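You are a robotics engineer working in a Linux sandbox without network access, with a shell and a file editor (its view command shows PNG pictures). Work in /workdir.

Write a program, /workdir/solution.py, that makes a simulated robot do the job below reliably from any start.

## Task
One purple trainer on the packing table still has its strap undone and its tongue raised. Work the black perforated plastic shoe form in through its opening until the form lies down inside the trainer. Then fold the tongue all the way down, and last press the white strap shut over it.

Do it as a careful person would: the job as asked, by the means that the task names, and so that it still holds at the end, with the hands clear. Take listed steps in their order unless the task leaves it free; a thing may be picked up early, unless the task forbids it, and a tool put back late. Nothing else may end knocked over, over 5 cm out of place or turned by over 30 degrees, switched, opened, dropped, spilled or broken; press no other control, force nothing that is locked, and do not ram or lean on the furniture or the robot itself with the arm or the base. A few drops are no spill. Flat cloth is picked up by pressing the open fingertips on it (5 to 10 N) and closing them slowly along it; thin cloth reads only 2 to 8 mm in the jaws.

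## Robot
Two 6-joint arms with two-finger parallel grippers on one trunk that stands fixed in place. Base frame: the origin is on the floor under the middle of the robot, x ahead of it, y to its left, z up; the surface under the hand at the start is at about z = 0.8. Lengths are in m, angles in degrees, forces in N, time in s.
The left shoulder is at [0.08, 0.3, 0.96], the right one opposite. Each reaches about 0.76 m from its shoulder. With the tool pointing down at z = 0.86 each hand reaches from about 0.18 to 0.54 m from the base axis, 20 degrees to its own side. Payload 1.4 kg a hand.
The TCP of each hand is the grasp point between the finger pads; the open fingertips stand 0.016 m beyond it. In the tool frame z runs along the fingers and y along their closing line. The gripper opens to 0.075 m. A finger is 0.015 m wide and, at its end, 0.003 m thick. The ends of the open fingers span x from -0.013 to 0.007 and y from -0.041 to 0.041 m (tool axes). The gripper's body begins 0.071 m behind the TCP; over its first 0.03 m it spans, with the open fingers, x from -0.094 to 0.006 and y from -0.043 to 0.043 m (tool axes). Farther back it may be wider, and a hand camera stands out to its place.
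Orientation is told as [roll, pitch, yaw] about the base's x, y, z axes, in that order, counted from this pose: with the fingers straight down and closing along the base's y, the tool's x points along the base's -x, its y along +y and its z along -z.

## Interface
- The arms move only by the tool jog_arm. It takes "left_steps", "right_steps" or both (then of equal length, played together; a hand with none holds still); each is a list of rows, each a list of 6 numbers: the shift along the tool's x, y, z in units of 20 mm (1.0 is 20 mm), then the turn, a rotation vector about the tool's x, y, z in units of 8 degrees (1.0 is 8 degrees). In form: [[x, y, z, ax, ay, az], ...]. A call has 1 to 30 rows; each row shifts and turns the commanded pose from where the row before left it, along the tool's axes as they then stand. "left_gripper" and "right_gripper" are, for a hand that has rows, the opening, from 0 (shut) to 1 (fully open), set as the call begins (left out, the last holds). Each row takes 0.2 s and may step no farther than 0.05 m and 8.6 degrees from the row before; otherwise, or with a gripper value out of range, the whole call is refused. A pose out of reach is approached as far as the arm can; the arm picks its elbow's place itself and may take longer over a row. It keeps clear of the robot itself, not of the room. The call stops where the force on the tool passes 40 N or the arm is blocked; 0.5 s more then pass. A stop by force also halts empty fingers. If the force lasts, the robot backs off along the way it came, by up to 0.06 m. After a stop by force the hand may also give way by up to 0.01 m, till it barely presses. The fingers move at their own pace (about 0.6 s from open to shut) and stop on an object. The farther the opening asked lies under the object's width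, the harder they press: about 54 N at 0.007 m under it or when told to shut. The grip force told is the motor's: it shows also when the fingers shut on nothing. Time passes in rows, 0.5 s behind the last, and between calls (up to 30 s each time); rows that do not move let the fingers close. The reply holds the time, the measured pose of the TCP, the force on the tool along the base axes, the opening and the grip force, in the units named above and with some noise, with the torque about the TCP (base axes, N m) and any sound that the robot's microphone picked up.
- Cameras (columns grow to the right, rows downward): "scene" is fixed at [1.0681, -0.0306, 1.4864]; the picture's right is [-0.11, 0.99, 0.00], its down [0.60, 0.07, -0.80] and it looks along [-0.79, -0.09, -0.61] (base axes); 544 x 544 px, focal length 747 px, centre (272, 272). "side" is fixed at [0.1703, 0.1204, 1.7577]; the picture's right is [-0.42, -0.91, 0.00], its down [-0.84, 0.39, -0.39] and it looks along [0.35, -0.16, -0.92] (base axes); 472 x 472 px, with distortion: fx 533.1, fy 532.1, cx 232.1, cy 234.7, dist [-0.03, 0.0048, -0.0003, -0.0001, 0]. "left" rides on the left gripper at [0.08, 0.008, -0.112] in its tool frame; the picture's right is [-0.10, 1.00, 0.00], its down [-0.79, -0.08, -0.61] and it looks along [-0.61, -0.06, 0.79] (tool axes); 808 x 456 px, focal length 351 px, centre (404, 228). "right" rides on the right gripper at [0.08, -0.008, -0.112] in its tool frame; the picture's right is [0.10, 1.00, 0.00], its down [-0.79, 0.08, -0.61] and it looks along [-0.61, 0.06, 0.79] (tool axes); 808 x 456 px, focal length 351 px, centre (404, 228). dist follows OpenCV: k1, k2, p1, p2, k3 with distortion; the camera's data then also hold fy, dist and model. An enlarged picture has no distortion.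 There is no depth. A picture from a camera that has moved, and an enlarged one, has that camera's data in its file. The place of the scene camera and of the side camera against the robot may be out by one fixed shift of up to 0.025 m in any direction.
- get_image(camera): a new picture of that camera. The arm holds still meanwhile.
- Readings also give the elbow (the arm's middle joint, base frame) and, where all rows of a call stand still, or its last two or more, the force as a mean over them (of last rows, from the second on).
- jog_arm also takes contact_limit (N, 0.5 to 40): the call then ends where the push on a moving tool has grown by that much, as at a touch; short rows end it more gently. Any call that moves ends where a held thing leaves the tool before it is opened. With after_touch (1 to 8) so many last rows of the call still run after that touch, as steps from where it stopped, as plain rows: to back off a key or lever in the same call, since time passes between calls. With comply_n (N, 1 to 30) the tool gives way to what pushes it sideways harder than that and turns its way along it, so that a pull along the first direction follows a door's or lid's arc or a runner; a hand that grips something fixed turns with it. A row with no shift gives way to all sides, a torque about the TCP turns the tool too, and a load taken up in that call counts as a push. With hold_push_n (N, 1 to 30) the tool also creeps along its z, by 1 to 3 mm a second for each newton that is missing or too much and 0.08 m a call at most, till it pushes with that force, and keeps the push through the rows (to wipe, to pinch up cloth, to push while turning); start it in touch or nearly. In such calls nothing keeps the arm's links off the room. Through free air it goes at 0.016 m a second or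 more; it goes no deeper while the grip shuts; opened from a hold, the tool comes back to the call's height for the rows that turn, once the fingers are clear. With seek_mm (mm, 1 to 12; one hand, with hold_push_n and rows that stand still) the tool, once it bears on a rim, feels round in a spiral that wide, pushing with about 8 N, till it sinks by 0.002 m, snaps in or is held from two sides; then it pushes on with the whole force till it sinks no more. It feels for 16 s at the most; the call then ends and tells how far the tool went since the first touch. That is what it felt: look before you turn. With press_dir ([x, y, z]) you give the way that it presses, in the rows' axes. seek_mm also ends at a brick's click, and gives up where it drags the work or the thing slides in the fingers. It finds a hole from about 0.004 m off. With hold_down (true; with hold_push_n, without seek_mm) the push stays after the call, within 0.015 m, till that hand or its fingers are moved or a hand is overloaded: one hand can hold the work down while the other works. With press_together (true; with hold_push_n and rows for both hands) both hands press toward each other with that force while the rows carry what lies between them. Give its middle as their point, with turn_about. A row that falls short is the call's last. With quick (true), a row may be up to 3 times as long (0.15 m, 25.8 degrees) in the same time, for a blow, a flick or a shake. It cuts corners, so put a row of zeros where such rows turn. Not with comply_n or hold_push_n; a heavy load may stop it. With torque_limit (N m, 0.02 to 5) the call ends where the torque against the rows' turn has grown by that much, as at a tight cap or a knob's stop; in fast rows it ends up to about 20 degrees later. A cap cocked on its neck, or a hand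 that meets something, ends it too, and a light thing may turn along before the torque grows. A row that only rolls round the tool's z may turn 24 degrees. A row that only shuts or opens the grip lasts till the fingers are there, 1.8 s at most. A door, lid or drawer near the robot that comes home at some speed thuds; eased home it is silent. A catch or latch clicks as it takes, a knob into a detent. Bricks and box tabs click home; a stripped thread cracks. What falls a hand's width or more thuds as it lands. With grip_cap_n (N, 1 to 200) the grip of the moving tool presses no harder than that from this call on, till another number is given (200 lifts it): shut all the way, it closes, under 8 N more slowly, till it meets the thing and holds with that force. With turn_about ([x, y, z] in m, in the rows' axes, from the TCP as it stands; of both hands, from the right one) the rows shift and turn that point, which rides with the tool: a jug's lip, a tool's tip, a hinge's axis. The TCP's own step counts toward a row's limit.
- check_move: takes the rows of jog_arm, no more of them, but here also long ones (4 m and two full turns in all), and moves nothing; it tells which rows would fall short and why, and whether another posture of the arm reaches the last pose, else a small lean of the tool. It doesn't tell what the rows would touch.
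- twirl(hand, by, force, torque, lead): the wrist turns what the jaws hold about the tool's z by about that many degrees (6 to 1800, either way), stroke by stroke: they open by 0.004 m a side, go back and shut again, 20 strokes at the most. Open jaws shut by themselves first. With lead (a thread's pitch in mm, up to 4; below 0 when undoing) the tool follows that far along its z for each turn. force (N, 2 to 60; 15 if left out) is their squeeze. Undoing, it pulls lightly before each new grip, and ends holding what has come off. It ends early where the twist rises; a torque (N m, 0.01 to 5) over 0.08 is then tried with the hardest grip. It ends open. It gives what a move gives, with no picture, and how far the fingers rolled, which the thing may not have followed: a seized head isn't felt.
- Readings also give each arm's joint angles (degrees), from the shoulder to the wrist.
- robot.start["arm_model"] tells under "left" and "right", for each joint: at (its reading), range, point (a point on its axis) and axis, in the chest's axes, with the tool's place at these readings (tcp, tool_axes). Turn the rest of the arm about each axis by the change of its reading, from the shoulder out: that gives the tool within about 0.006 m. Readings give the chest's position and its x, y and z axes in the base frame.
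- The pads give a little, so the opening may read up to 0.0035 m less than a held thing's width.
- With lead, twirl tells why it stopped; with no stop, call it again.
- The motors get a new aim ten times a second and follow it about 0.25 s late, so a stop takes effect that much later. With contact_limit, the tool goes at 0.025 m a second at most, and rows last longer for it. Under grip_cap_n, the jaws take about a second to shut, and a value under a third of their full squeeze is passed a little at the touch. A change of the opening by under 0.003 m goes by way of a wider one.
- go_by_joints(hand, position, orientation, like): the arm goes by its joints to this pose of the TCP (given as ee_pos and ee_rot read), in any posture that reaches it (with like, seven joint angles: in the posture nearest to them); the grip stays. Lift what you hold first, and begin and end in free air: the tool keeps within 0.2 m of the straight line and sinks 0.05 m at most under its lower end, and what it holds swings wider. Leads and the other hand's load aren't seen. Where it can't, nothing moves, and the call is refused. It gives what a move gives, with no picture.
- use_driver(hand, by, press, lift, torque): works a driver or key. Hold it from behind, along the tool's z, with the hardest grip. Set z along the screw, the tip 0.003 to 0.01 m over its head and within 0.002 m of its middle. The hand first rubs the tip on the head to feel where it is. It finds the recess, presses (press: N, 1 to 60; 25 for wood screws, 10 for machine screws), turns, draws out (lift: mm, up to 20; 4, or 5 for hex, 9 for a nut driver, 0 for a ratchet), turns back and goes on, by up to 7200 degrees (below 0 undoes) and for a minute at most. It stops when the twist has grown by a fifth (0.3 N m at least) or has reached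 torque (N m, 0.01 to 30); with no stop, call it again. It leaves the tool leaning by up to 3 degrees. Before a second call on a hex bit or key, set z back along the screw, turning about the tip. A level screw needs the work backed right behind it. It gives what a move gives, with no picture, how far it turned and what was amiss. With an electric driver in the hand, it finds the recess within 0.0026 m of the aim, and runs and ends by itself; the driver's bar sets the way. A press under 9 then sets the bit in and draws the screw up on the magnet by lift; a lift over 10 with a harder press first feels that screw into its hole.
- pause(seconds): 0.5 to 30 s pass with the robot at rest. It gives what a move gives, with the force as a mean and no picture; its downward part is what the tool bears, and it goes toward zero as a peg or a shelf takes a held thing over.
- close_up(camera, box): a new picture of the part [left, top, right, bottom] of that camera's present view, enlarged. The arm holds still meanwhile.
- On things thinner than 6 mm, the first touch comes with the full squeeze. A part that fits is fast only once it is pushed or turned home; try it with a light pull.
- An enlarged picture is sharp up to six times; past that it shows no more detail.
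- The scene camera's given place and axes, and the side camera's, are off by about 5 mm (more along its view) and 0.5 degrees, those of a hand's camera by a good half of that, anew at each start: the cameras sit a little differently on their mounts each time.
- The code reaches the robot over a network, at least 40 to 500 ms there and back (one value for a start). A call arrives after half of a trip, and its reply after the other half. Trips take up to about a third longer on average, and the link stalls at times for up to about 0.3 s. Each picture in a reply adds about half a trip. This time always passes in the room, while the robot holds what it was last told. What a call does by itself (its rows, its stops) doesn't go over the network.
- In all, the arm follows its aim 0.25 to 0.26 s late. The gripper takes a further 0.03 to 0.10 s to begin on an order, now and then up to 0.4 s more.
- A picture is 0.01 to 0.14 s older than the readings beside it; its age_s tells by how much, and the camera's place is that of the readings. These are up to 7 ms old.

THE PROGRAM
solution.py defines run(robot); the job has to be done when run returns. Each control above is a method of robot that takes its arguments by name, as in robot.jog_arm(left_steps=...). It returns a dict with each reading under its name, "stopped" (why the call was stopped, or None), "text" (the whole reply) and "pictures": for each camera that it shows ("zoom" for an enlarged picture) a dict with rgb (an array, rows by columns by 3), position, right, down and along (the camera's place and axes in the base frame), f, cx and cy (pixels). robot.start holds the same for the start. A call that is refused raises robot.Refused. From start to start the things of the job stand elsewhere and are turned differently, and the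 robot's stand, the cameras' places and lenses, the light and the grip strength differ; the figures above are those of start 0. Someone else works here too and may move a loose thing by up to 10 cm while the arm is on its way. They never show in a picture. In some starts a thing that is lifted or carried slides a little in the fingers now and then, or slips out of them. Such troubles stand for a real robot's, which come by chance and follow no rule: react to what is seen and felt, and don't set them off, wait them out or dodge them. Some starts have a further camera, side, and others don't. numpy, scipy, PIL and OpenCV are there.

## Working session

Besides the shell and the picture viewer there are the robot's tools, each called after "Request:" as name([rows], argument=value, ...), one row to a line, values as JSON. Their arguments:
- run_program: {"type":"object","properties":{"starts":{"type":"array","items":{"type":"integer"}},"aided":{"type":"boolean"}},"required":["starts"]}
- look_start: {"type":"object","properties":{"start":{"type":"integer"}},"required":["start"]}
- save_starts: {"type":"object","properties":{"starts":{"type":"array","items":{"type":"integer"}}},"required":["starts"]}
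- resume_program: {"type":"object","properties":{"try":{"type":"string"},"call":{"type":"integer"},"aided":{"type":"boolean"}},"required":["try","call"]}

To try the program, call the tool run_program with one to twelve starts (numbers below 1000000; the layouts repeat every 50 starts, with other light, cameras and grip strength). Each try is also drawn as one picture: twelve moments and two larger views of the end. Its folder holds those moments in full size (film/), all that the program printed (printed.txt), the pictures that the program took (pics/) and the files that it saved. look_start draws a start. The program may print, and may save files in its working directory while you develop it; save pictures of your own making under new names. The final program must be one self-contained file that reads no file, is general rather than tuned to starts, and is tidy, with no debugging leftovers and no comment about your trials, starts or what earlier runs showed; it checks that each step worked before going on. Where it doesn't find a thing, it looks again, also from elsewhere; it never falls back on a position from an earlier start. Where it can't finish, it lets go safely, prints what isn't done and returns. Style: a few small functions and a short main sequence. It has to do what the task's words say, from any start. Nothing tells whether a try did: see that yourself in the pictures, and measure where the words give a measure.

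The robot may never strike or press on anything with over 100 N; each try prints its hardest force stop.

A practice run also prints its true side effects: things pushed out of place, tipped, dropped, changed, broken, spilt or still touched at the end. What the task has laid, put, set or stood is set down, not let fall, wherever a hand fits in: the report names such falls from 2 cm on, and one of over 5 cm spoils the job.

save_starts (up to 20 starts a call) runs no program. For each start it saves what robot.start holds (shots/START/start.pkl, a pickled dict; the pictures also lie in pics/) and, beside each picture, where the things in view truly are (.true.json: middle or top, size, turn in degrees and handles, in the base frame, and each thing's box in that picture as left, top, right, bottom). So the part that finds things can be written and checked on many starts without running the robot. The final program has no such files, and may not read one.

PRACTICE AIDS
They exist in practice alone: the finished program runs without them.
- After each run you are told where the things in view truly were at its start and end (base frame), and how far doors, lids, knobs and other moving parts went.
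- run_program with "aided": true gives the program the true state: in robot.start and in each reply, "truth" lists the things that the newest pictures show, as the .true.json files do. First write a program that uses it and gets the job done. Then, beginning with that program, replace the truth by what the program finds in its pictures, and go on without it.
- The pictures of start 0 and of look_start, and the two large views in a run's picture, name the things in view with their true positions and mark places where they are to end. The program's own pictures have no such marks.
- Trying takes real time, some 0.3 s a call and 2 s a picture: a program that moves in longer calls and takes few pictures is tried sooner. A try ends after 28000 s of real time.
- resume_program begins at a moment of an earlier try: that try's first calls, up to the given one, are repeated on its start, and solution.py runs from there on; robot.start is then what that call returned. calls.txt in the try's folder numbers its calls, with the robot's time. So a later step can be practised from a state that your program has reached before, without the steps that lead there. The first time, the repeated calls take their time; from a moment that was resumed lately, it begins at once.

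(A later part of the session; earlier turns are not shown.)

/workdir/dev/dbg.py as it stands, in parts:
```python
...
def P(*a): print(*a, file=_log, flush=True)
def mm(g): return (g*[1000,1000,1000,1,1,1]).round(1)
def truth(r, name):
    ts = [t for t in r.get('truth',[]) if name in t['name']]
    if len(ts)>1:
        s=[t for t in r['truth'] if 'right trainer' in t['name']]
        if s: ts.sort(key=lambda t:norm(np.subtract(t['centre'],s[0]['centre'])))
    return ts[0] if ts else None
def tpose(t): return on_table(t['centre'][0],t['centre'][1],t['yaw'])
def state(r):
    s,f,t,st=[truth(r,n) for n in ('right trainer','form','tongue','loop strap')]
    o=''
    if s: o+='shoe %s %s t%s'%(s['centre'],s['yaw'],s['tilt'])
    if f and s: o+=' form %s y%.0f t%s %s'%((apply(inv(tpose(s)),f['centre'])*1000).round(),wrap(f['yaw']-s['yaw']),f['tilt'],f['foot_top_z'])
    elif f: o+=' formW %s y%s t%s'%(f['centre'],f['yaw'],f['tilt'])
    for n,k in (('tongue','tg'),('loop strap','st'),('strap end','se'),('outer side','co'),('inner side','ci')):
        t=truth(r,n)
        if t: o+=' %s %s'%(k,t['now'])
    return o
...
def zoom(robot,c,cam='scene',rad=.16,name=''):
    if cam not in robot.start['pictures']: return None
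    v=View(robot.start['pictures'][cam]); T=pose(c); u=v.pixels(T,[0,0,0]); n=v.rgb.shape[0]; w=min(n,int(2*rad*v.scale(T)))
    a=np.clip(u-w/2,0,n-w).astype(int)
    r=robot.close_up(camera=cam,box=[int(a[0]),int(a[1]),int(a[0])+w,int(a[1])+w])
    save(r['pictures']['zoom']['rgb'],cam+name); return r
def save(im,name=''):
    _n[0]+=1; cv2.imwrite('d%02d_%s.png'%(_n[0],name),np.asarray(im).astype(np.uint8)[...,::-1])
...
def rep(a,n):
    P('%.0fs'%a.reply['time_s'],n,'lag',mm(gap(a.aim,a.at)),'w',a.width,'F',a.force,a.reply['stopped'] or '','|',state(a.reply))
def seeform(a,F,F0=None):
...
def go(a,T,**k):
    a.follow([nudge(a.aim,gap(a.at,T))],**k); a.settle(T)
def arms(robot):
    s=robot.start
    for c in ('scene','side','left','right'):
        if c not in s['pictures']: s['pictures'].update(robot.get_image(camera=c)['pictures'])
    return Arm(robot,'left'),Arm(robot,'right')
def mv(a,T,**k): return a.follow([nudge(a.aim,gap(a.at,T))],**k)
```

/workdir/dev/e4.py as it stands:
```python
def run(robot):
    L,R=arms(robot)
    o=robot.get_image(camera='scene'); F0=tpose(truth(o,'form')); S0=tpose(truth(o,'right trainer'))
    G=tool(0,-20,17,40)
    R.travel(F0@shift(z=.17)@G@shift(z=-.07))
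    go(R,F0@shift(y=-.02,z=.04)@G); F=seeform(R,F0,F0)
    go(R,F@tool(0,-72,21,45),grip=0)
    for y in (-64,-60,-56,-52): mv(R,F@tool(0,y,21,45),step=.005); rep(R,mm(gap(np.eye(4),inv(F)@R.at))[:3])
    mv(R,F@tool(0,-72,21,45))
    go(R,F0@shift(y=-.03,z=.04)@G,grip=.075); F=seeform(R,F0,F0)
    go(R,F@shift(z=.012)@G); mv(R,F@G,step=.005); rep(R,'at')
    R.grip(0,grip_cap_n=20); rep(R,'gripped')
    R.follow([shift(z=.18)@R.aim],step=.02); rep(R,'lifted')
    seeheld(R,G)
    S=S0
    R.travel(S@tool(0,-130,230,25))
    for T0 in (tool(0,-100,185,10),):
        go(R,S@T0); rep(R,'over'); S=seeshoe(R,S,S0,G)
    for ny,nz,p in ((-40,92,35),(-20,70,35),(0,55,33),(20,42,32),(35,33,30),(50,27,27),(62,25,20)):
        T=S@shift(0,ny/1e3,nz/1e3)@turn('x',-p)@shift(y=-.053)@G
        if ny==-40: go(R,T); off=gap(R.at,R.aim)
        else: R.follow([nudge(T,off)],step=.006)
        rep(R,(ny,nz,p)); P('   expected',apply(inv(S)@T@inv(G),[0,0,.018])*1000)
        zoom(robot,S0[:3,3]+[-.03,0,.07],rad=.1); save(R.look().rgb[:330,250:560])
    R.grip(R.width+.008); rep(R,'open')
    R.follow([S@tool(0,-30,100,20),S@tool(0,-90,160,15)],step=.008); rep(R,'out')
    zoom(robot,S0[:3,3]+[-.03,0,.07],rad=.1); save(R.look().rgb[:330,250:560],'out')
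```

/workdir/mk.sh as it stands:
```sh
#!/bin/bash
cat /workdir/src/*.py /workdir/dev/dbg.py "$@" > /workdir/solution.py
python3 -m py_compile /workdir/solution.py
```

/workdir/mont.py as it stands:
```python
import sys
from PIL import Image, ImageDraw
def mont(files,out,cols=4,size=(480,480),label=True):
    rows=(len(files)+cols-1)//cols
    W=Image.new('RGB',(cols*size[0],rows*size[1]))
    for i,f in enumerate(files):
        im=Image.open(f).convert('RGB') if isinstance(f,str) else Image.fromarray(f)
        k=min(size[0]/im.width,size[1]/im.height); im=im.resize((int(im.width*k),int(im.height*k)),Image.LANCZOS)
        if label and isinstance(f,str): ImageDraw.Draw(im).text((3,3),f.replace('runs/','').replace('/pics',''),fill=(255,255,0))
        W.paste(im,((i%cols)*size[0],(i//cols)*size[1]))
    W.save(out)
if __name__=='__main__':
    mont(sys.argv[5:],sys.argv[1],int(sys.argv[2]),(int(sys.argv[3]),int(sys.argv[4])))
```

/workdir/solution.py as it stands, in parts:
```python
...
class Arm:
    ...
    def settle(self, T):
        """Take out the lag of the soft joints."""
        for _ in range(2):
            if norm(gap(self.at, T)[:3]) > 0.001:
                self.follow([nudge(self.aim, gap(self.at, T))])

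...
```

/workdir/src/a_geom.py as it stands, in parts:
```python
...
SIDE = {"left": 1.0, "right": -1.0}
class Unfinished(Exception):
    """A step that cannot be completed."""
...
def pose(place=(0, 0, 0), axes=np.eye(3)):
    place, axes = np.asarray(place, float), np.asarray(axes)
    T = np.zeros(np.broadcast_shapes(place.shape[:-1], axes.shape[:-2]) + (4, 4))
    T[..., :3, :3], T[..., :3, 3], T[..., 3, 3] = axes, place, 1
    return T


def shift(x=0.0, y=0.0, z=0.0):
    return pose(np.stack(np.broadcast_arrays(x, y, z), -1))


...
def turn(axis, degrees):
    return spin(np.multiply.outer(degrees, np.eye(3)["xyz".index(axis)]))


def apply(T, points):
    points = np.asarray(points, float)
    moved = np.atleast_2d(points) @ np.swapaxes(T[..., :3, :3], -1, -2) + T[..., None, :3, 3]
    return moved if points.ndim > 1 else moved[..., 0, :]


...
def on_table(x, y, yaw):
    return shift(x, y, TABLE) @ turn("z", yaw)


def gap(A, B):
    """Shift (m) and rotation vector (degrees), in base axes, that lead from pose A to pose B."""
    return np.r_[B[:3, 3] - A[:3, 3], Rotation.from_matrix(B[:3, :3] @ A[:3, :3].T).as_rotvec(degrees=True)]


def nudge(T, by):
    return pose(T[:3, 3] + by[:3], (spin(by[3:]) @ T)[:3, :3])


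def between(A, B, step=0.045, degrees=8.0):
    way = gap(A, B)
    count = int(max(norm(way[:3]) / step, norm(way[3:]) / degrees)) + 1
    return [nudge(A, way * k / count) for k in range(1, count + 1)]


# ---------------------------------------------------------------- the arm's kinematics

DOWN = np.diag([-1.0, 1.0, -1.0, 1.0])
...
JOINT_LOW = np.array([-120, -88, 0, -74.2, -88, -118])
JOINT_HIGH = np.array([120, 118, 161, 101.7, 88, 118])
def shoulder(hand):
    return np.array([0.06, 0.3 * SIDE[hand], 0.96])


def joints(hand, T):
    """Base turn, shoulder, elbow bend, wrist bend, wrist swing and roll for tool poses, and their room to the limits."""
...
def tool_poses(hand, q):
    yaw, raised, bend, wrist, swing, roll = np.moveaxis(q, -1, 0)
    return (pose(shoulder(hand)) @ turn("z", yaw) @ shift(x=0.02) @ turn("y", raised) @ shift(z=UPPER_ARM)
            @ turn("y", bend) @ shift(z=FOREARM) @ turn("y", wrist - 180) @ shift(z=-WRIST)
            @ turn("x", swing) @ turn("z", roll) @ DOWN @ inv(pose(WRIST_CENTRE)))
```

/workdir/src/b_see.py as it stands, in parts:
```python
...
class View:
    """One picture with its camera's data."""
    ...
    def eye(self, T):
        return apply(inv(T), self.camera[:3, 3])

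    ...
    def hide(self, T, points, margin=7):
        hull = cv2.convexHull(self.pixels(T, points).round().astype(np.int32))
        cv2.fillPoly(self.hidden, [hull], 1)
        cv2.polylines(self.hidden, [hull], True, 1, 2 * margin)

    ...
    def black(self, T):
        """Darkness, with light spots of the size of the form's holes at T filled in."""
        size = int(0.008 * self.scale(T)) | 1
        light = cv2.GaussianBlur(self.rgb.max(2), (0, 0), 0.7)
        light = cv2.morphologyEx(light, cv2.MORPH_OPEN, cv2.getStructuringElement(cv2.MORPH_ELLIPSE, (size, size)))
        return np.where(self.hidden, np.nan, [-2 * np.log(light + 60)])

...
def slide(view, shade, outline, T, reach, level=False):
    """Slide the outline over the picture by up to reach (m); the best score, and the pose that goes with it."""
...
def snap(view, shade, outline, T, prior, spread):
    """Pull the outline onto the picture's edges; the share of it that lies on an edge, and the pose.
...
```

Request:
run_program(starts=[11,2,6], aided=true)

```text
start 11: the program ran to its end; ended at 129 s after 102 calls; force stops 0; side effects: none; picture: runs/009_start11/film.png
truly, at the start (base frame, m): small shoe form middle [0.529, 0.102, 0.818], turned 89.0 degrees; small purple right trainer middle [0.565, -0.19, 0.852], turned -90.0 degrees; shoe tongue middle [0.598, -0.191, 0.903], turned to 75.0 degrees (shut 0.0, open 75.0); hook-and-loop strap middle [0.568, -0.131, 0.882], turned to 88.0 degrees (shut 0.0, open 88.0); outer side of the collar middle [0.531, -0.219, 0.871], turned to -0.0 degrees (shut 0.0, open 28.0); inner side of the collar middle [0.531, -0.162, 0.871], turned to -0.0 degrees (shut 0.0, open 28.0); strap end middle [0.569, -0.11, 0.936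], turned to 70.4 degrees (shut 0.0, open 70.0); check card middle [0.78, 0.19, 0.8], turned -88.0 degrees; crepe rubber block middle [0.76, 0.06, 0.81], turned -78.0 degrees
truly, at the end (base frame, m): small shoe form middle [0.529, 0.102, 0.818], turned 89.0 degrees; small purple right trainer middle [0.565, -0.19, 0.852], turned -90.0 degrees; shoe tongue middle [0.598, -0.191, 0.903], turned to 75.0 degrees (shut 0.0, open 75.0); hook-and-loop strap middle [0.568, -0.131, 0.882], turned to 88.0 degrees (shut 0.0, open 88.0); strap end middle [0.569, -0.11, 0.936], turned to 70.4 degrees (shut 0.0, open 70.0); outer side of the collar middle [0.531, -0.219, 0.871], turned to -0.0 degrees (shut 0.0, open 28.0); inner side of the collar middle [0.531, -0.162, 0.871], turned to -0.0 degrees (shut 0.0, open 28.0); strap end middle [0.852, -0.373, 0.869], turned to -0.0 degrees (shut 0.0, open 70.0); shoe tongue middle [0.847, -0.405, 0.879], turned to -0.0 degrees (shut 0.0, open 75.0); check card middle [0.78, 0.19, 0.8], turned -88.0 degrees; hook-and-loop strap middle [0.855, -0.422, 0.883], turned to -0.0 degrees (shut 0.0, open 88.0); small purple left trainer middle [0.851, -0.405, 0.852], turned -86.0 degrees; crepe rubber block middle [0.76, 0.06, 0.81], turned -78.0 degrees; shoe box middle [0.91, -0.16, 0.855], turned -180.0 degrees; rubber stamp middle [0.92, 0.24, 0.838], turned -85.0 degrees; nail brush middle [0.88, 0.07, 0.816], turned -10.0 degrees
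truly, parts that move: shoe tongue turns from 0 (shut) to 75 (open) degrees: 75 at the start, 75 to 75 on the way, 75 at the end; hook-and-loop strap turns from 0 (shut) to 88 (open) degrees: 88 at the start, 88 to 88 on the way, 88 at the end; outer side of the collar turns from 0 (shut) to 28 (open) degrees: -0 at the start, -0 to -0 on the way, -0 at the end; inner side of the collar turns from 0 (shut) to 28 (open) degrees: -0 at the start, -0 to -0 on the way, -0 at the end; strap end turns from 0 (shut) to 70 (open) degrees: 70.4 at the start, 70.4 to 70.4 on the way, 70.4 at the end; shoe box lid turns from 0 (shut) to 125 (open) degrees: 108 at the start, 108 to 108 on the way, 108 at the end; shoe tongue turns from 0 (shut) to 75 (open) degrees: 75 at the start, 75 to 75 on the way, 75 at the end; hook-and-loop strap turns from 0 (shut) to 88 (open) degrees: 88 at the start, 88 to 88 on the way, 88 at the end

start 2: the program ran to its end; ended at 146 s after 102 calls; force stops 0; side effects: none; picture: runs/009_start2/film.png
truly, at the start (base frame, m): small shoe form middle [0.509, 0.006, 0.818], turned 39.0 degrees; small purple right trainer middle [0.563, -0.23, 0.852], turned -50.0 degrees; shoe tongue middle [0.589, -0.209, 0.903], turned to 75.0 degrees (shut 0.0, open 75.0); hook-and-loop strap middle [0.527, -0.182, 0.882], turned to 88.0 degrees (shut 0.0, open 88.0); inner side of the collar middle [0.52, -0.23, 0.871], turned to -0.0 degrees (shut 0.0, open 28.0); outer side of the collar middle [0.556, -0.273, 0.871], turned to -0.0 degrees (shut 0.0, open 28.0); strap end middle [0.514, -0.167, 0.936], turned to 70.4 degrees (shut 0.0, open 70.0); check card middle [0.73, 0.19, 0.8], turned -88.0 degrees; outer side of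 the collar middle [0.765, -0.379, 0.871], turned to -0.0 degrees (shut 0.0, open 28.0); inner side of the collar middle [0.77, -0.435, 0.871], turned to -0.0 degrees (shut 0.0, open 28.0); crepe rubber block middle [0.71, 0.06, 0.81], turned -78.0 degrees; strap end middle [0.802, -0.373, 0.869], turned to -0.0 degrees (shut 0.0, open 70.0); shoe tongue middle [0.797, -0.405, 0.879], turned to -0.0 degrees (shut 0.0, open 75.0); small purple left trainer middle [0.801, -0.405, 0.852], turned -86.0 degrees; top drawer middle [0.662, 0.58, 0.661], slid to 0.0 (shut 0.0, open 0.415)
truly, at the end (base frame, m): small shoe form middle [0.509, 0.006, 0.818], turned 39.0 degrees; small purple right trainer middle [0.563, -0.23, 0.852], turned -50.0 degrees; shoe tongue middle [0.589, -0.209, 0.903], turned to 75.0 degrees (shut 0.0, open 75.0); hook-and-loop strap middle [0.527, -0.182, 0.882], turned to 88.0 degrees (shut 0.0, open 88.0); strap end middle [0.514, -0.167, 0.936], turned to 70.4 degrees (shut 0.0, open 70.0); outer side of the collar middle [0.556, -0.273, 0.871], turned to -0.0 degrees (shut 0.0, open 28.0); inner side of the collar middle [0.52, -0.23, 0.871], turned to -0.0 degrees (shut 0.0, open 28.0); outer side of the collar middle [0.765, -0.379, 0.871], turned to -0.0 degrees (shut 0.0, open 28.0); strap end middle [0.802, -0.373, 0.869], turned to -0.0 degrees (shut 0.0, open 70.0); shoe tongue middle [0.797, -0.405, 0.879], turned to -0.0 degrees (shut 0.0, open 75.0); inner side of the collar middle [0.77, -0.435, 0.871], turned to -0.0 degrees (shut 0.0, open 28.0); check card middle [0.73, 0.19, 0.8], turned -88.0 degrees; small purple left trainer middle [0.801, -0.405, 0.852], turned -86.0 degrees; shoe box middle [0.86, -0.16, 0.855], turned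 -180.0 degrees; crepe rubber block middle [0.71, 0.06, 0.81], turned -78.0 degrees; rubber stamp middle [0.87, 0.24, 0.838], turned -85.0 degrees
truly, parts that move: shoe tongue turns from 0 (shut) to 75 (open) degrees: 75 at the start, 75 to 75 on the way, 75 at the end; hook-and-loop strap turns from 0 (shut) to 88 (open) degrees: 88 at the start, 88 to 88 on the way, 88 at the end; inner side of the collar turns from 0 (shut) to 28 (open) degrees: -0 at the start, -0 to -0 on the way, -0 at the end; outer side of the collar turns from 0 (shut) to 28 (open) degrees: -0 at the start, -0 to -0 on the way, -0 at the end; strap end turns from 0 (shut) to 70 (open) degrees: 70.4 at the start, 70.4 to 70.4 on the way, 70.4 at the end; outer side of the collar turns from 0 (shut) to 28 (open) degrees: -0 at the start, -0 to -0 on the way, -0 at the end; inner side of the collar turns from 0 (shut) to 28 (open) degrees: -0 at the start, -0 to -0 on the way, -0 at the end; strap end turns from 0 (shut) to 70 (open) degrees: -0 at the start, -0 to -0 on the way, -0 at the end

start 6: the program ran to its end; ended at 128 s after 102 calls; force stops 0; side effects: none; picture: runs/009_start6/film.png
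truly, at the start (base frame, m): small shoe form middle [0.583, 0.02, 0.818], turned -81.0 degrees; small purple right trainer middle [0.593, -0.196, 0.852], turned -48.0 degrees; shoe tongue middle [0.618, -0.174, 0.903], turned to 75.0 degrees (shut 0.0, open 75.0); hook-and-loop strap middle [0.555, -0.15, 0.882], turned to 88.0 degrees (shut 0.0, open 88.0); inner side of the collar middle [0.55, -0.198, 0.871], turned to -0.0 degrees (shut 0.0, open 28.0); outer side of the collar middle [0.588, -0.24, 0.871], turned to -0.0 degrees (shut 0.0, open 28.0); strap end middle [0.542, -0.134, 0.936], turned to 70.4 degrees (shut 0.0, open 70.0); check card middle [0.73, 0.14, 0.8], turned -88.0 degrees; outer side of the collar middle [0.765, -0.429, 0.871], turned to -0.0 degrees (shut 0.0, open 28.0); inner side of the collar middle [0.77, -0.485, 0.871], turned to -0.0 degrees (shut 0.0, open 28.0); top drawer middle [0.662, 0.53, 0.661], slid to 0.0 (shut 0.0, open 0.415); strap end middle [0.802, -0.423, 0.869], turned to -0.0 degrees (shut 0.0, open 70.0); shoe tongue middle [0.797, -0.455, 0.879], turned to -0.0 degrees (shut 0.0, open 75.0); small purple left trainer middle [0.801, -0.455, 0.852], turned -86.0 degrees; crepe rubber block middle [0.71, 0.01, 0.81], turned -78.0 degrees; hook-and-loop strap middle [0.805, -0.472, 0.883], turned to -0.0 degrees (shut 0.0, open 88.0)
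truly, at the end (base frame, m): small shoe form middle [0.583, 0.02, 0.818], turned -81.0 degrees; small purple right trainer middle [0.593, -0.196, 0.852], turned -48.0 degrees; shoe tongue middle [0.618, -0.174, 0.903], turned to 75.0 degrees (shut 0.0, open 75.0); hook-and-loop strap middle [0.555, -0.15, 0.882], turned to 88.0 degrees (shut 0.0, open 88.0); strap end middle [0.542, -0.134, 0.936], turned to 70.4 degrees (shut 0.0, open 70.0); outer side of the collar middle [0.588, -0.24, 0.871], turned to -0.0 degrees (shut 0.0, open 28.0); inner side of the collar middle [0.55, -0.198, 0.871], turned to -0.0 degrees (shut 0.0, open 28.0); outer side of the collar middle [0.765, -0.429, 0.871], turned to -0.0 degrees (shut 0.0, open 28.0); strap end middle [0.802, -0.423, 0.869], turned to -0.0 degrees (shut 0.0, open 70.0); shoe tongue middle [0.797, -0.455, 0.879], turned to -0.0 degrees (shut 0.0, open 75.0); shoe box middle [0.86, -0.21, 0.855], turned -180.0 degrees; inner side of the collar middle [0.77, -0.485, 0.871], turned to -0.0 degrees (shut 0.0, open 28.0); check card middle [0.73, 0.14, 0.8], turned -88.0 degrees; hook-and-loop strap middle [0.805, -0.472, 0.883], turned to -0.0 degrees (shut 0.0, open 88.0); small purple left trainer middle [0.801, -0.455, 0.852], turned -86.0 degrees; crepe rubber block middle [0.71, 0.01, 0.81], turned -78.0 degrees
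truly, parts that move: shoe tongue turns from 0 (shut) to 75 (open) degrees: 75 at the start, 75 to 75 on the way, 75 at the end; hook-and-loop strap turns from 0 (shut) to 88 (open) degrees: 88 at the start, 88 to 88 on the way, 88 at the end; inner side of the collar turns from 0 (shut) to 28 (open) degrees: -0 at the start, -0 to -0 on the way, -0 at the end; outer side of the collar turns from 0 (shut) to 28 (open) degrees: -0 at the start, -0 to -0 on the way, -0 at the end; strap end turns from 0 (shut) to 70 (open) degrees: 70.4 at the start, 70.4 to 70.4 on the way, 70.4 at the end; outer side of the collar turns from 0 (shut) to 28 (open) degrees: -0 at the start, -0 to -0 on the way, -0 at the end; inner side of the collar turns from 0 (shut) to 28 (open) degrees: -0 at the start, -0 to -0 on the way, -0 at the end; top drawer slides from 0 (shut) to 415 (open) mm: 0 at the start, 0 to 0 on the way, 0 at the end
```

```bash
cd /workdir && python3 - <<'E'
import numpy as np,glob
np.set_printoptions(suppress=True,linewidth=200,precision=2)
for f in sorted(glob.glob('runs/009*/q.npy')):
    D=np.load(f).reshape(4,24,4,6)
    for d in D:
        b,c,q,m=d.transpose(1,0,2)
        lag=q-m; up=np.where(m-b>.3,lag,np.nan); dn=np.where(m-b<-.3,lag,np.nan)
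        print(f[9:16],'half',(np.nanmean(up,0)-np.nanmean(dn,0))/2,'bias',(np.nanmean(up,0)+np.nanmean(dn,0))/2,'sd',(np.nanstd(up,0)+np.nanstd(dn,0))/2)
E
```

```text
start11 half [0.2  0.52 0.36 0.26 0.28 0.18] bias [ 0.02 -0.16 -0.06  0.   -0.03 -0.06] sd [0.11 0.21 0.22 0.27 0.14 0.18]
start11 half [0.21 0.71 0.28 0.28 0.3  0.25] bias [ 0.04 -0.21  0.07 -0.11 -0.1   0.01] sd [0.11 0.2  0.36 0.31 0.17 0.12]
start11 half [0.22 0.51 0.38 0.31 0.29 0.28] bias [ 0.01 -0.09 -0.05  0.02 -0.06 -0.05] sd [0.12 0.19 0.3  0.15 0.16 0.17]
start11 half [0.23 0.8  0.35 0.36 0.3  0.25] bias [-0.07 -0.18  0.01 -0.04  0.12  0.01] sd [0.08 0.26 0.43 0.24 0.11 0.12]
start2/ half [0.24 0.42 0.27 0.4  0.22 0.24] bias [-0.08  0.05 -0.23  0.15  0.08 -0.03] sd [0.21 0.25 0.36 0.25 0.21 0.21]
start2/ half [0.15 0.77 0.19 0.24 0.31 0.24] bias [-0.   -0.12  0.02 -0.1  -0.05  0.01] sd [0.17 0.35 0.56 0.45 0.14 0.14]
start2/ half [0.22 0.47 0.31 0.33 0.24 0.17] bias [-0.01 -0.06 -0.   -0.12 -0.   -0.02] sd [0.11 0.14 0.27 0.28 0.16 0.14]
start2/ half [0.18 0.69 0.26 0.16 0.21 0.23] bias [ 0.01 -0.22  0.08 -0.21  0.05  0.01] sd [0.17 0.35 0.55 0.38 0.25 0.11]
start6/ half [0.21 0.45 0.45 0.34 0.21 0.35] bias [ 0.04 -0.07 -0.02  0.05 -0.02 -0.09] sd [0.15 0.19 0.25 0.22 0.16 0.1 ]
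start6/ half [0.2  0.71 0.3  0.25 0.2  0.31] bias [ 0.04 -0.11 -0.05 -0.01 -0.11  0.09] sd [0.1  0.23 0.32 0.34 0.17 0.12]
start6/ half [0.27 0.49 0.4  0.3  0.33 0.2 ] bias [ 0.09 -0.34  0.21 -0.21 -0.1  -0.03] sd [0.11 0.17 0.27 0.19 0.12 0.2 ]
start6/ half [0.26 0.7  0.31 0.33 0.28 0.26] bias [ 0.03 -0.23  0.15 -0.19  0.01  0.  ] sd [0.09 0.18 0.34 0.26 0.13 0.12]
```

```bash
cd /workdir && cat > src/c_arm.py <<'E'
# ---------------------------------------------------------------- moving

FINGER = np.array([(-9, 0, 16), (6, 0, 16), (6, 3, 16), (-9, 3, 16), (6, 8, -12), (6, 0, -58), (6, 25, -52),
                   (-94, 0, -48), (-94, 25, -52)]) / 1000  # tool frame, y counted from the pad
RAIL = np.array([(x, y, z) for x in (-0.094, 0.006) for y in (-0.063, 0.063) for z in (-0.058, -0.1)])
FRICTION_LAG = np.array([0.2, 0.62, 0.33, 0.28, 0.25, 0.24])  # degrees by which each joint trails its command
GRAVITY_LAG = np.array([0, -0.15, 0, 0, 0, 0])
OPEN = 0.075


class Arm:
    """One arm: at is the pose that it reads, aim the pose last asked of it and sent the command that went with that."""

    def __init__(self, robot, hand):
        self.robot, self.hand = robot, hand
        self.read(robot.start)
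        self.aim = self.sent = self.at
        self.camera = inv(self.at) @ View(robot.start["pictures"][hand]).camera

    def read(self, reply):
        axes = Rotation.from_euler("xyz", reply[self.hand + "_ee_rot"], degrees=True).as_matrix()
        self.at = pose(reply[self.hand + "_ee_pos"], axes) @ DOWN
        self.width = reply[self.hand + "_gripper_width"]
        self.force = np.array(reply[self.hand + "_contact_force"])
        self.reply = reply

    def send(self, rows, grip, **options):
        """Play the rows; False if the arm was stopped on the way."""
        if grip is not None:
            options[self.hand + "_gripper"] = float(np.clip(grip / OPEN, 0, 1))
        for first in range(0, len(rows), 30):
            self.read(self.robot.jog_arm(**{self.hand + "_steps": rows[first:first + 30].tolist()}, **options))
            if self.reply["stopped"]:
                self.aim = self.sent = self.at
                return False
        return True

    def follow(self, poses, grip=None, step=0.035, friction=FRICTION_LAG, **options):
        """Go through the poses in straight lines, each joint led by as much as it trails."""
        q, room = joints(self.hand, stepped([self.at, *poses], step, 6.5))
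        if room[1:].min() < -1:
            raise Unfinished("a place is out of the arm's reach")
        heading, line = np.zeros(6), [self.sent]
        for before, after in zip(q, q[1:]):
            heading = np.clip(heading + (after - before) / 0.12, -1, 1)
            line.append(tool_poses(self.hand, np.clip(after + heading * friction + GRAVITY_LAG, JOINT_LOW, JOINT_HIGH)))
        self.aim, self.sent = poses[-1], line[-1]
        line = stepped(line, 0.049, 8.5)
        return self.send(np.array([gap(np.eye(4), T) for T in inv(line[:-1]) @ line[1:]]) / ([0.02] * 3 + [8] * 3), grip, **options)

    def reach(self, T, grip=None, step=0.035):
        """Go straight to T, and correct by the friction that the joints have shown."""
        if self.follow([T], grip, step) and norm(gap(self.at, T)[:3]) > 0.0015:
            lag = abs(joints(self.hand, self.sent)[0] - joints(self.hand, self.at)[0] - GRAVITY_LAG)
            self.follow([T], friction=np.clip(lag, 0.6 * FRICTION_LAG, 2 * FRICTION_LAG))

    def travel(self, T, grip=None):
        """Go to T with all joints turning evenly."""
        here, there = joints(self.hand, self.at)[0], joints(self.hand, T)[0]
        return self.follow(tool_poses(self.hand, np.linspace(here, there, int(norm(there - here) / 6) + 2)[1:]), grip)

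    def grip(self, width, **options):
        return self.send(np.zeros((2, 6)), width, **options)

    def look(self):
        view = View(self.robot.get_image(camera=self.hand)["pictures"][self.hand])
        self.at = view.camera @ inv(self.camera)
        for side in (-1, 1):
            view.hide(self.at, (FINGER + [0, self.width / 2, 0]) * [1, side, 1])
        view.hide(self.at, RAIL)
        return view

    def leaning(self, place, lean=0, roll=0):
        """The pose at place with the fingers leaning away from the shoulder."""
        x, y = (np.asarray(place) - shoulder(self.hand))[:2]
        return pose(place) @ turn("z", np.degrees(np.arctan2(y, x))) @ turn("y", -lean) @ turn("z", roll) @ DOWN

    def park(self):
        self.travel(self.leaning((0.23, 0.44 * SIDE[self.hand], 1.03), 10))


def tool(x, y, z, lean=0):
    """In a thing's frame: the TCP at this place (mm), the fingers closing across the thing and leaning to its front."""
    return shift(x / 1000, y / 1000, z / 1000) @ turn("x", lean) @ turn("z", 90) @ DOWN


E
python3 - <<'E'
s=open('src/a_geom.py').read()
i=s.index('def between'); j=s.index('# ---------------------------------------------------------------- the arm')
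s=s[:i]+'''def stepped(poses, step, degrees):
    """The poses, with as many between them as keep each step within these limits."""
    line = [poses[0]]
    for A, B in zip(poses, poses[1:]):
        way = gap(A, B)
        count = int(max(norm(way[:3]) / step, norm(way[3:]) / degrees)) + 1
        line += [nudge(A, way * k / count) for k in range(1, count + 1)]
    return np.array(line)


'''+s[j:]
open('src/a_geom.py','w').write(s)
s=open('dev/dbg.py').read()
s=s.replace("a.follow([nudge(a.aim,gap(a.at,T))],**k); a.settle(T)","a.reach(T,**k)").replace("return a.follow([nudge(a.aim,gap(a.at,T))],**k)","return a.follow([T],**k)")
s=s.replace("'lag',mm(gap(a.aim,a.at)),","'lag',mm(gap(a.aim,a.at))[:3],").replace("'F',a.force,a.reply['stopped'] or ''","'F',a.force.round(),(a.reply['stopped'] or '')[:70]")
s=s.replace("if t: o+=' %s %s'%(k,t['now'])","if t and abs(t['now']-{'tg':75,'st':88,'se':70.4}.get(k,0))>.3: o+=' %s %s'%(k,t['now'])")
open('dev/dbg.py','w').write(s)
s=open('dev/e4.py').read()
i=s.index("    go(R,F@tool(0,-72"); j=s.index("    go(R,F@shift(z=.012)")
s=s[:i]+s[j:]
s=s.replace("go(R,T); off=gap(R.at,R.aim)","go(R,T)").replace("nudge(T,off)","T").replace("zoom(robot,S0[:3,3]+[-.03,0,.07],rad=.1); save(R.look().rgb[:330,250:560])\n","zoom(robot,S0[:3,3]+[-.03,0,.07],'side',rad=.1); save(R.look().rgb[:330,250:560])\n")
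s=s.replace("rep(R,(ny,nz,p)); P('   expected',apply(inv(S)@T@inv(G),[0,0,.018])*1000)","rep(R,((apply(inv(S)@T@inv(G),[0,0,.018])*1000).round(),p))")
open('dev/e4.py','w').write(s)
E
./mk.sh dev/e4.py
```

```text
(no output)
```

Request:
resume_program(try="005_start11", call=21, aided=true)

```text
start 11: the program ran to its end; ended at 74 s after 45 calls; force stops 0; side effects: none; picture: runs/010_start11/film.png
truly, at the start (base frame, m): small shoe form middle [0.529, 0.102, 0.818], turned 89.0 degrees; small purple right trainer middle [0.565, -0.19, 0.852], turned -90.0 degrees; shoe tongue middle [0.598, -0.191, 0.903], turned to 75.0 degrees (shut 0.0, open 75.0); hook-and-loop strap middle [0.568, -0.131, 0.882], turned to 88.0 degrees (shut 0.0, open 88.0); outer side of the collar middle [0.531, -0.219, 0.871], turned to -0.0 degrees (shut 0.0, open 28.0); inner side of the collar middle [0.531, -0.162, 0.871], turned to -0.0 degrees (shut 0.0, open 28.0); strap end middle [0.569, -0.11, 0.936], turned to 70.4 degrees (shut 0.0, open 70.0); check card middle [0.78, 0.19, 0.8], turned -88.0 degrees; crepe rubber block middle [0.76, 0.06, 0.81], turned -78.0 degrees
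truly, at the end (base frame, m): small shoe form middle [0.514, 0.039, 0.818], turned -49.0 degrees; small purple right trainer middle [0.57, -0.188, 0.852], turned -93.0 degrees; shoe tongue middle [0.603, -0.19, 0.903], turned to 75.0 degrees (shut 0.0, open 75.0); hook-and-loop strap middle [0.575, -0.128, 0.882], turned to 88.0 degrees (shut 0.0, open 88.0); outer side of the collar middle [0.535, -0.215, 0.871], turned to -0.0 degrees (shut 0.0, open 28.0); inner side of the collar middle [0.537, -0.159, 0.871], turned to -0.0 degrees (shut 0.0, open 28.0); strap end middle [0.577, -0.108, 0.936], turned to 70.4 degrees (shut 0.0, open 70.0); outer side of the collar middle [0.815, -0.379, 0.871], turned to -0.0 degrees (shut 0.0, open 28.0); crepe rubber block middle [0.76, 0.06, 0.81], turned -78.0 degrees; strap end middle [0.852, -0.373, 0.869], turned to -0.0 degrees (shut 0.0, open 70.0); inner side of the collar middle [0.82, -0.435, 0.871], turned to -0.0 degrees (shut 0.0, open 28.0); shoe tongue middle [0.847, -0.405, 0.879], turned to -0.0 degrees (shut 0.0, open 75.0)
truly, parts that move: shoe tongue turns from 0 (shut) to 75 (open) degrees: 75 at the start, 75 to 75 on the way, 75 at the end; hook-and-loop strap turns from 0 (shut) to 88 (open) degrees: 88 at the start, 88 to 88 on the way, 88 at the end; outer side of the collar turns from 0 (shut) to 28 (open) degrees: -0 at the start, -0 to -0 on the way, -0 at the end; inner side of the collar turns from 0 (shut) to 28 (open) degrees: -0 at the start, -0 to -0 on the way, -0 at the end; strap end turns from 0 (shut) to 70 (open) degrees: 70.4 at the start, 70.4 to 70.4 on the way, 70.4 at the end; shoe tongue turns from 0 (shut) to 75 (open) degrees: 75 at the start, 75 to 75 on the way, 75 at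 the end; outer side of the collar turns from 0 (shut) to 28 (open) degrees: -0 at the start, -0 to -0 on the way, -0 at the end; inner side of the collar turns from 0 (shut) to 28 (open) degrees: -0 at the start, -0 to -0 on the way, -0 at the end
```

```bash
cd /workdir && d=$(ls -d runs/* | tail -1); cat $d/log.txt ; python3 mont.py pics/a.png 6 320 320 $(ls $d/d*.png | tail -18)
```

```text
form 0.82 0.78 [-0.7  1.5  3.8  0.8 -1.2  1.9]
46s at lag [2.5 0.1 4.1] w 0.0751 F [-1. -0.  2.]  | shoe [0.565, -0.19, 0.852] -90.0 t0 form [-223.  -72.   18.] y38 t0 [0.799, 0.836]
48s gripped lag [6.1 2.7 6.7] w 0.0425 F [4. 2. 2.]  | shoe [0.565, -0.19, 0.852] -90.0 t0 form [-228.  -59.   18.] y38 t0 [0.799, 0.836]
50s lifted lag [0. 0. 0.] w 0.0277 F [0. 0. 1.] stopped in row 3 (right hand): the held thing left the tool; the comma | shoe [0.565, -0.19, 0.852] -90.0 t0 form [-233.  -52.   18.] y38 t0 [0.799, 0.836]
held 0.14893617021276595 [-1.8 -0.2 -1.2  0.7  0.2 -1. ]
55s over lag [-0.1 -0.1 -3.7] w 0.0 F [-4. -1. -2.]  | shoe [0.565, -0.19, 0.852] -90.0 t0 form [-229.  -51.   18.] y41 t0 [0.799, 0.836]
shoe 0.36 0.62 [-1.9  2.6  0.5  0.4  0.1  0.1]
57s (array([  0., -73., 137.]), 35) lag [-0.8 -0.9 -1.2] w 0.0 F [-5. -1. -1.]  | shoe [0.565, -0.19, 0.852] -90.0 t0 form [-229.  -51.   18.] y41 t0 [0.799, 0.836]
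59s (array([  0., -53., 115.]), 35) lag [-0.5 -0.  -2.9] w 0.0 F [-8. -2. -2.]  | shoe [0.565, -0.19, 0.852] -90.0 t0 form [-229.  -51.   18.] y41 t0 [0.799, 0.836]
61s (array([  0., -35.,  99.]), 33) lag [ 0.7 -1.  -3.5] w 0.0 F [-13.  -2.  -2.]  | shoe [0.565, -0.19, 0.852] -90.0 t0 form [-229.  -51.   18.] y41 t0 [0.799, 0.836]
63s (array([ -0., -15.,  85.]), 32) lag [-2.2 -0.4 -3. ] w 0.0 F [-14.  -3.  -3.]  | shoe [0.565, -0.19, 0.852] -90.0 t0 form [-229.  -51.   18.] y41 t0 [0.799, 0.836]
65s (array([ 0., -2., 75.]), 30) lag [-1.4  0.1 -4.2] w 0.0 F [-8. -1. -2.]  | shoe [0.565, -0.19, 0.852] -90.0 t0 form [-229.  -51.   18.] y41 t0 [0.799, 0.836]
66s (array([ 0., 11., 67.]), 27) lag [-4.6 -0.2  1.7] w 0.0 F [6. 2. 2.]  | shoe [0.567, -0.19, 0.852] -91.0 t0 form [-228.  -57.   18.] y42 t0 [0.799, 0.836]
68s (array([-0., 18., 60.]), 20) lag [-1.3  2.7  5.4] w 0.0 F [5. 1. 4.]  | shoe [0.569, -0.189, 0.853] -92.0 t1 form [-226.  -63.   18.] y43 t0 [0.799, 0.836]
70s open lag [-2.2  2.8  5.7] w 0.0079 F [ 2. -0.  1.]  | shoe [0.57, -0.188, 0.852] -93.0 t0 form [-224.  -68.   18.] y44 t0 [0.799, 0.836]
74s out lag [-2.9 -1.  -8.2] w 0.0079 F [ 1. -0. -2.]  | shoe [0.57, -0.188, 0.852] -93.0 t0 form [-224.  -68.   18.] y44 t0 [0.799, 0.836]
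```

View /workdir/pics/a.png

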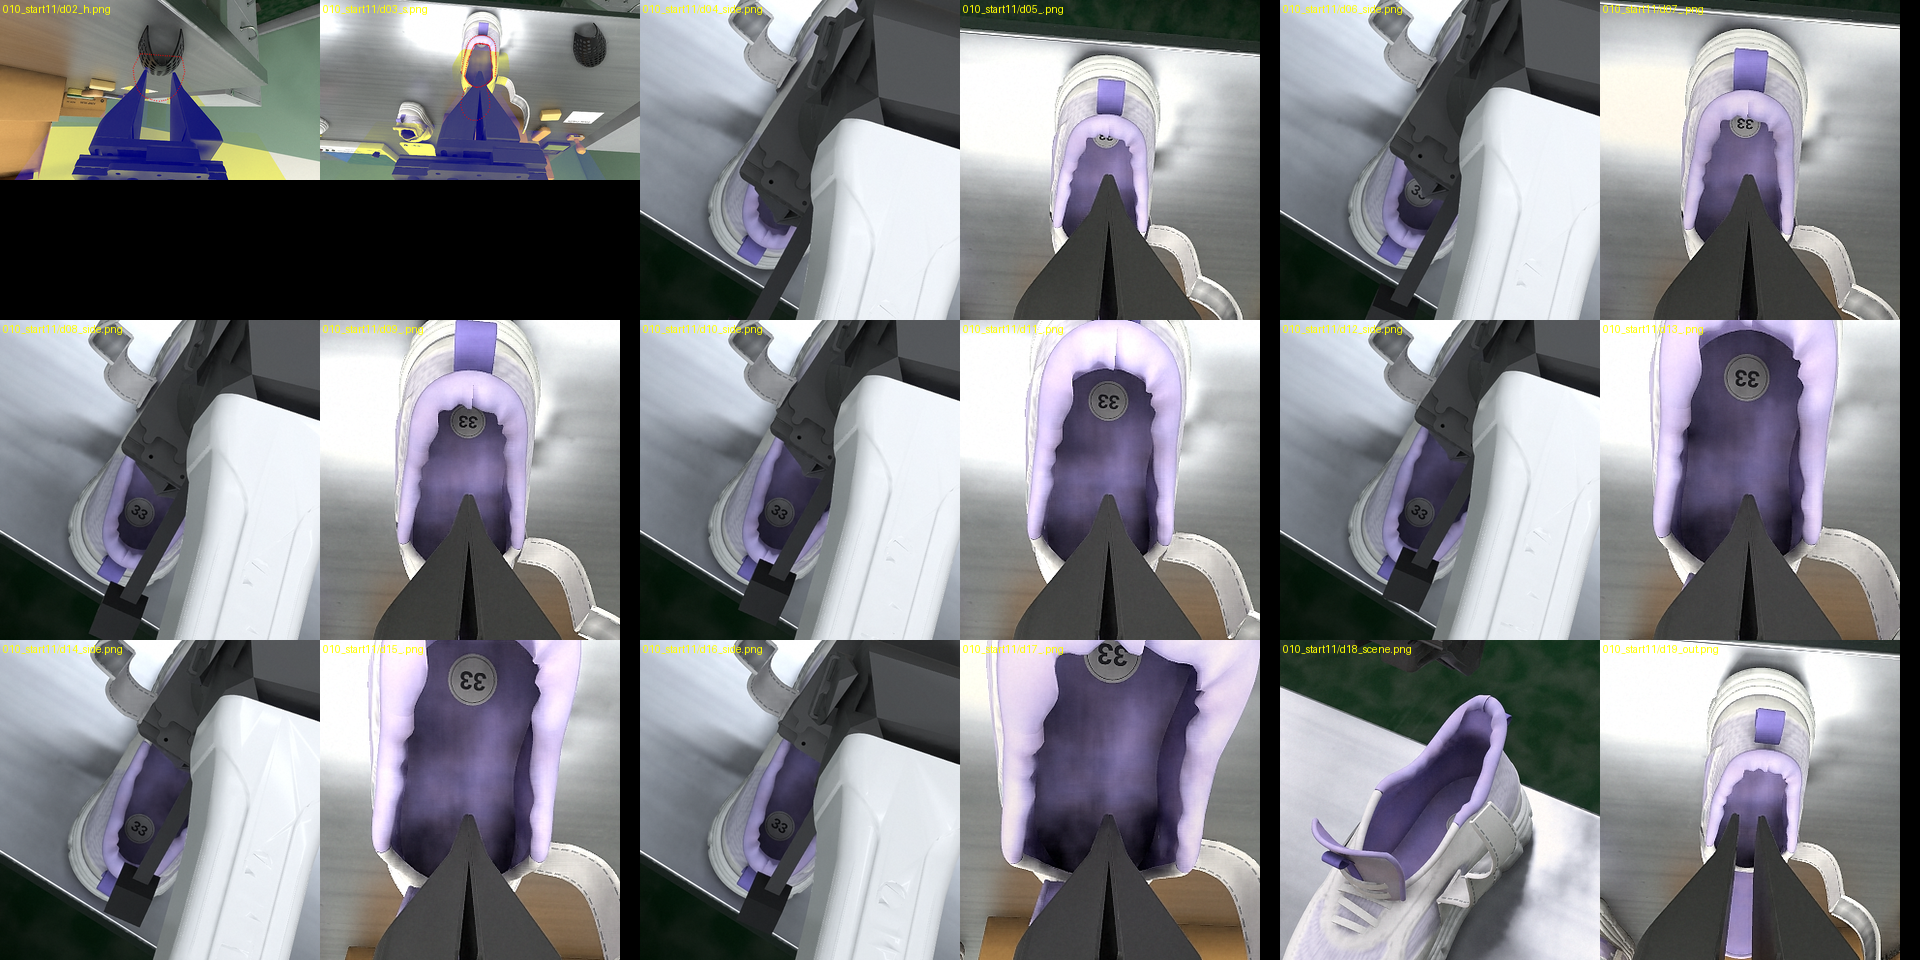

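```bash
cd /workdir && cat > dev/e6.py <<'E'
def run(robot):
    L,R=arms(robot)
    home=on_table(.49,.02,-53)
    R.travel(home@shift(z=.17)@tool(0,-20,17,40)@shift(z=-.07))
    for y,z,lean,cap in ((10,17,15,20),(0,17,15,20),(-10,17,15,20),(-20,17,15,20),(-30,17,15,20),(0,22,15,20),(0,27,15,20),(0,16,40,20),(-10,16,40,20),(-10,16,40,6),(-20,13,40,6),(0,16,40,50),(-20,13,40,20)):
        F0=tpose(truth(R.reply if 'truth' in R.reply and truth(R.reply,'form') else robot.get_image(camera='scene'),'form'))
        G=tool(0,y,z,lean)
        R.reach(F0@shift(y=-.02,z=.035)@G); v=R.look(); sh=v.black(F0); _,F=slide(v,sh,form_outline,F0,.02); b,F=snap(v,sh,form_outline,F,F0,np.array([.01,.01,.01,3,3,3]))
        R.reach(F@shift(z=.012)@G); R.follow([F@G],step=.005)
        def rp(n):
            f=truth(R.reply,'form'); return '%s %s w%.1f %s t%d %s'%(n,mm(gap(G,inv(F)@R.at))[1:3],R.width*1e3,(apply(inv(F0),f['centre'])*1000).round()[1:],f['tilt'],'STOP' if R.reply['stopped'] else '')
        o=[(y,z,lean,cap),mm(gap(np.eye(4),inv(F0)@F))[1:3],'at',mm(gap(G,inv(F)@R.at))[1:3]]
        R.grip(0,grip_cap_n=cap); o.append(rp('| grip')); save(R.look().rgb[:330,250:560])
        A=R.aim; R.follow([shift(z=.018)@A],step=.01); R.send(np.zeros((10,6)),None); o.append(rp('| lift')); P(*o)
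        if R.width>.035: A=home@inv(F0)@A; R.follow([shift(z=.015)@A]); R.follow([A],step=.01)
        R.grip(.075); R.follow([shift(z=.04)@A])
E
./mk.sh dev/e6.py
```

```text
(no output)
```

Request:
resume_program(try="005_start11", call=21, aided=true)

```text
start 11: the program crashed; ended at 42 s after 8 calls; force stops 0; side effects: none; picture: runs/011_start11/film.png
truly, at the start (base frame, m): small shoe form middle [0.529, 0.102, 0.818], turned 89.0 degrees; small purple right trainer middle [0.565, -0.19, 0.852], turned -90.0 degrees; shoe tongue middle [0.598, -0.191, 0.903], turned to 75.0 degrees (shut 0.0, open 75.0); hook-and-loop strap middle [0.568, -0.131, 0.882], turned to 88.0 degrees (shut 0.0, open 88.0); outer side of the collar middle [0.531, -0.219, 0.871], turned to -0.0 degrees (shut 0.0, open 28.0); inner side of the collar middle [0.531, -0.162, 0.871], turned to -0.0 degrees (shut 0.0, open 28.0); strap end middle [0.569, -0.11, 0.936], turned to 70.4 degrees (shut 0.0, open 70.0); check card middle [0.78, 0.19, 0.8], turned -88.0 degrees; crepe rubber block middle [0.76, 0.06, 0.81], turned -78.0 degrees
truly, at the end (base frame, m): small shoe form middle [0.493, 0.033, 0.818], turned -52.0 degrees; small purple right trainer middle [0.565, -0.19, 0.852], turned -90.0 degrees; shoe tongue middle [0.598, -0.191, 0.903], turned to 75.0 degrees (shut 0.0, open 75.0); hook-and-loop strap middle [0.568, -0.131, 0.882], turned to 88.0 degrees (shut 0.0, open 88.0); strap end middle [0.569, -0.11, 0.936], turned to 70.4 degrees (shut 0.0, open 70.0); inner side of the collar middle [0.531, -0.162, 0.871], turned to -0.0 degrees (shut 0.0, open 28.0); outer side of the collar middle [0.531, -0.219, 0.871], turned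 to -0.0 degrees (shut 0.0, open 28.0); crepe rubber block middle [0.76, 0.06, 0.81], turned -78.0 degrees; check card middle [0.78, 0.19, 0.8], turned -88.0 degrees; nail brush middle [0.88, 0.07, 0.816], turned -10.0 degrees
truly, parts that move: shoe tongue turns from 0 (shut) to 75 (open) degrees: 75 at the start, 75 to 75 on the way, 75 at the end; hook-and-loop strap turns from 0 (shut) to 88 (open) degrees: 88 at the start, 88 to 88 on the way, 88 at the end; outer side of the collar turns from 0 (shut) to 28 (open) degrees: -0 at the start, -0 to -0 on the way, -0 at the end; inner side of the collar turns from 0 (shut) to 28 (open) degrees: -0 at the start, -0 to -0 on the way, -0 at the end; strap end turns from 0 (shut) to 70 (open) degrees: 70.4 at the start, 70.4 to 70.4 on the way, 70.4 at the end
Traceback (most recent call last):
  File "solution.py", line 438, in run
    R.reach(F@shift(z=.012)@G); R.follow([F@G],step=.005)
    ~~~~~~~^^^^^^^^^^^^^^^^^^^
  File "solution.py", line 339, in reach
    if self.follow([T], grip, step) and norm(gap(self.at, T)[:3]) > 0.0015:
       ~~~~~~~~~~~^^^^^^^^^^^^^^^^^
  File "solution.py", line 328, in follow
    raise Unfinished("a place is out of the arm's reach")
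<run_path>.Unfinished: a place is out of the arm's reach
```

```bash
cd /workdir && d=$(ls -d runs/* | tail -1); cat $d/log.txt ; python3 mont.py pics/a.png 7 270 290 $(ls $d/d*.png | tail -14)
```

```text
ls: cannot access 'runs/011_start11/d*.png': No such file or directory
Traceback (most recent call last):
AttributeError: '_idat' object has no attribute 'fileno'

During handling of the above exception, another exception occurred:

Traceback (most recent call last):
  File "/workdir/mont.py", line 13, in <module>
    mont(sys.argv[5:],sys.argv[1],int(sys.argv[2]),(int(sys.argv[3]),int(sys.argv[4])))
    ~~~~^^^^^^^^^^^^^^^^^^^^^^^^^^^^^^^^^^^^^^^^^^^^^^^^^^^^^^^^^^^^^^^^^^^^^^^^^^^^^^^
  File "/workdir/mont.py", line 11, in mont
    W.save(out)
    ~~~~~~^^^^^
ValueError: cannot write empty image
```

View /workdir/pics/a.png

```bash
cd /workdir && sed -i 's/,15,20)/,24,20)/g' dev/e6.py && ./mk.sh dev/e6.py
```

```text
(no output)
```

Request:
resume_program(try="005_start11", call=21, aided=true)

```text
start 11: the program crashed; ended at 101 s after 55 calls; force stops 0; side effects: none; picture: runs/012_start11/film.png
truly, at the start (base frame, m): small shoe form middle [0.529, 0.102, 0.818], turned 89.0 degrees; small purple right trainer middle [0.565, -0.19, 0.852], turned -90.0 degrees; shoe tongue middle [0.598, -0.191, 0.903], turned to 75.0 degrees (shut 0.0, open 75.0); hook-and-loop strap middle [0.568, -0.131, 0.882], turned to 88.0 degrees (shut 0.0, open 88.0); outer side of the collar middle [0.531, -0.219, 0.871], turned to -0.0 degrees (shut 0.0, open 28.0); inner side of the collar middle [0.531, -0.162, 0.871], turned to -0.0 degrees (shut 0.0, open 28.0); strap end middle [0.569, -0.11, 0.936], turned to 70.4 degrees (shut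 0.0, open 70.0); check card middle [0.78, 0.19, 0.8], turned -88.0 degrees; crepe rubber block middle [0.76, 0.06, 0.81], turned -78.0 degrees
truly, at the end (base frame, m): small shoe form middle [0.593, 0.098, 0.818], turned -49.0 degrees; small purple right trainer middle [0.565, -0.19, 0.852], turned -90.0 degrees; shoe tongue middle [0.598, -0.191, 0.903], turned to 75.0 degrees (shut 0.0, open 75.0); hook-and-loop strap middle [0.568, -0.131, 0.882], turned to 88.0 degrees (shut 0.0, open 88.0); strap end middle [0.569, -0.11, 0.936], turned to 70.4 degrees (shut 0.0, open 70.0); inner side of the collar middle [0.531, -0.162, 0.871], turned to -0.0 degrees (shut 0.0, open 28.0); crepe rubber block middle [0.76, 0.06, 0.81], turned -78.0 degrees; outer side of the collar middle [0.531, -0.219, 0.871], turned to -0.0 degrees (shut 0.0, open 28.0); check card middle [0.78, 0.19, 0.8], turned -88.0 degrees; nail brush middle [0.88, 0.07, 0.816], turned -10.0 degrees; shoe box middle [0.91, -0.16, 0.855], turned -180.0 degrees; rubber stamp middle [0.92, 0.24, 0.838], turned -85.0 degrees
truly, parts that move: shoe tongue turns from 0 (shut) to 75 (open) degrees: 75 at the start, 75 to 75 on the way, 75 at the end; hook-and-loop strap turns from 0 (shut) to 88 (open) degrees: 88 at the start, 88 to 88 on the way, 88 at the end; outer side of the collar turns from 0 (shut) to 28 (open) degrees: -0 at the start, -0 to -0 on the way, -0 at the end; inner side of the collar turns from 0 (shut) to 28 (open) degrees: -0 at the start, -0 to -0 on the way, -0 at the end; strap end turns from 0 (shut) to 70 (open) degrees: 70.4 at the start, 70.4 to 70.4 on the way, 70.4 at the end
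Traceback (most recent call last):
  File "solution.py", line 445, in run
    R.grip(.075); R.follow([shift(z=.04)@A])
                  ~~~~~~~~^^^^^^^^^^^^^^^^^^
  File "solution.py", line 328, in follow
    raise Unfinished("a place is out of the arm's reach")
<run_path>.Unfinished: a place is out of the arm's reach
```

```bash
cd /workdir && d=$(ls -d runs/* | tail -1); cat $d/log.txt 
```

```text
(10, 17, 24, 20) [-0.7  3.8] at [1.1 2.5] | grip [1.7 2.6] w50.2 [ 1. 18.] t0  | lift [ 0.3 17.4] w50.0 [ 0. 32.] t1 
(0, 17, 24, 20) [0.3 4.1] at [1.7 3.3] | grip [2.  2.8] w49.9 [ 2. 18.] t0  | lift [-1.9 14.6] w49.9 [-2. 29.] t1 
(-10, 17, 24, 20) [-0.5  3.8] at [1.9 5. ] | grip [0.9 1.3] w51.5 [ 0. 18.] t0  | lift [ 4.1 26.9] w0.0 [65. 18.] t0 STOP
(-20, 17, 24, 20) [-0.5  4.3] at [0.7 1.5] | grip [4.9 8.6] w40.0 [14. 18.] t0  | lift [ 4.4 28.6] w0.0 [63. 18.] t0 STOP
```

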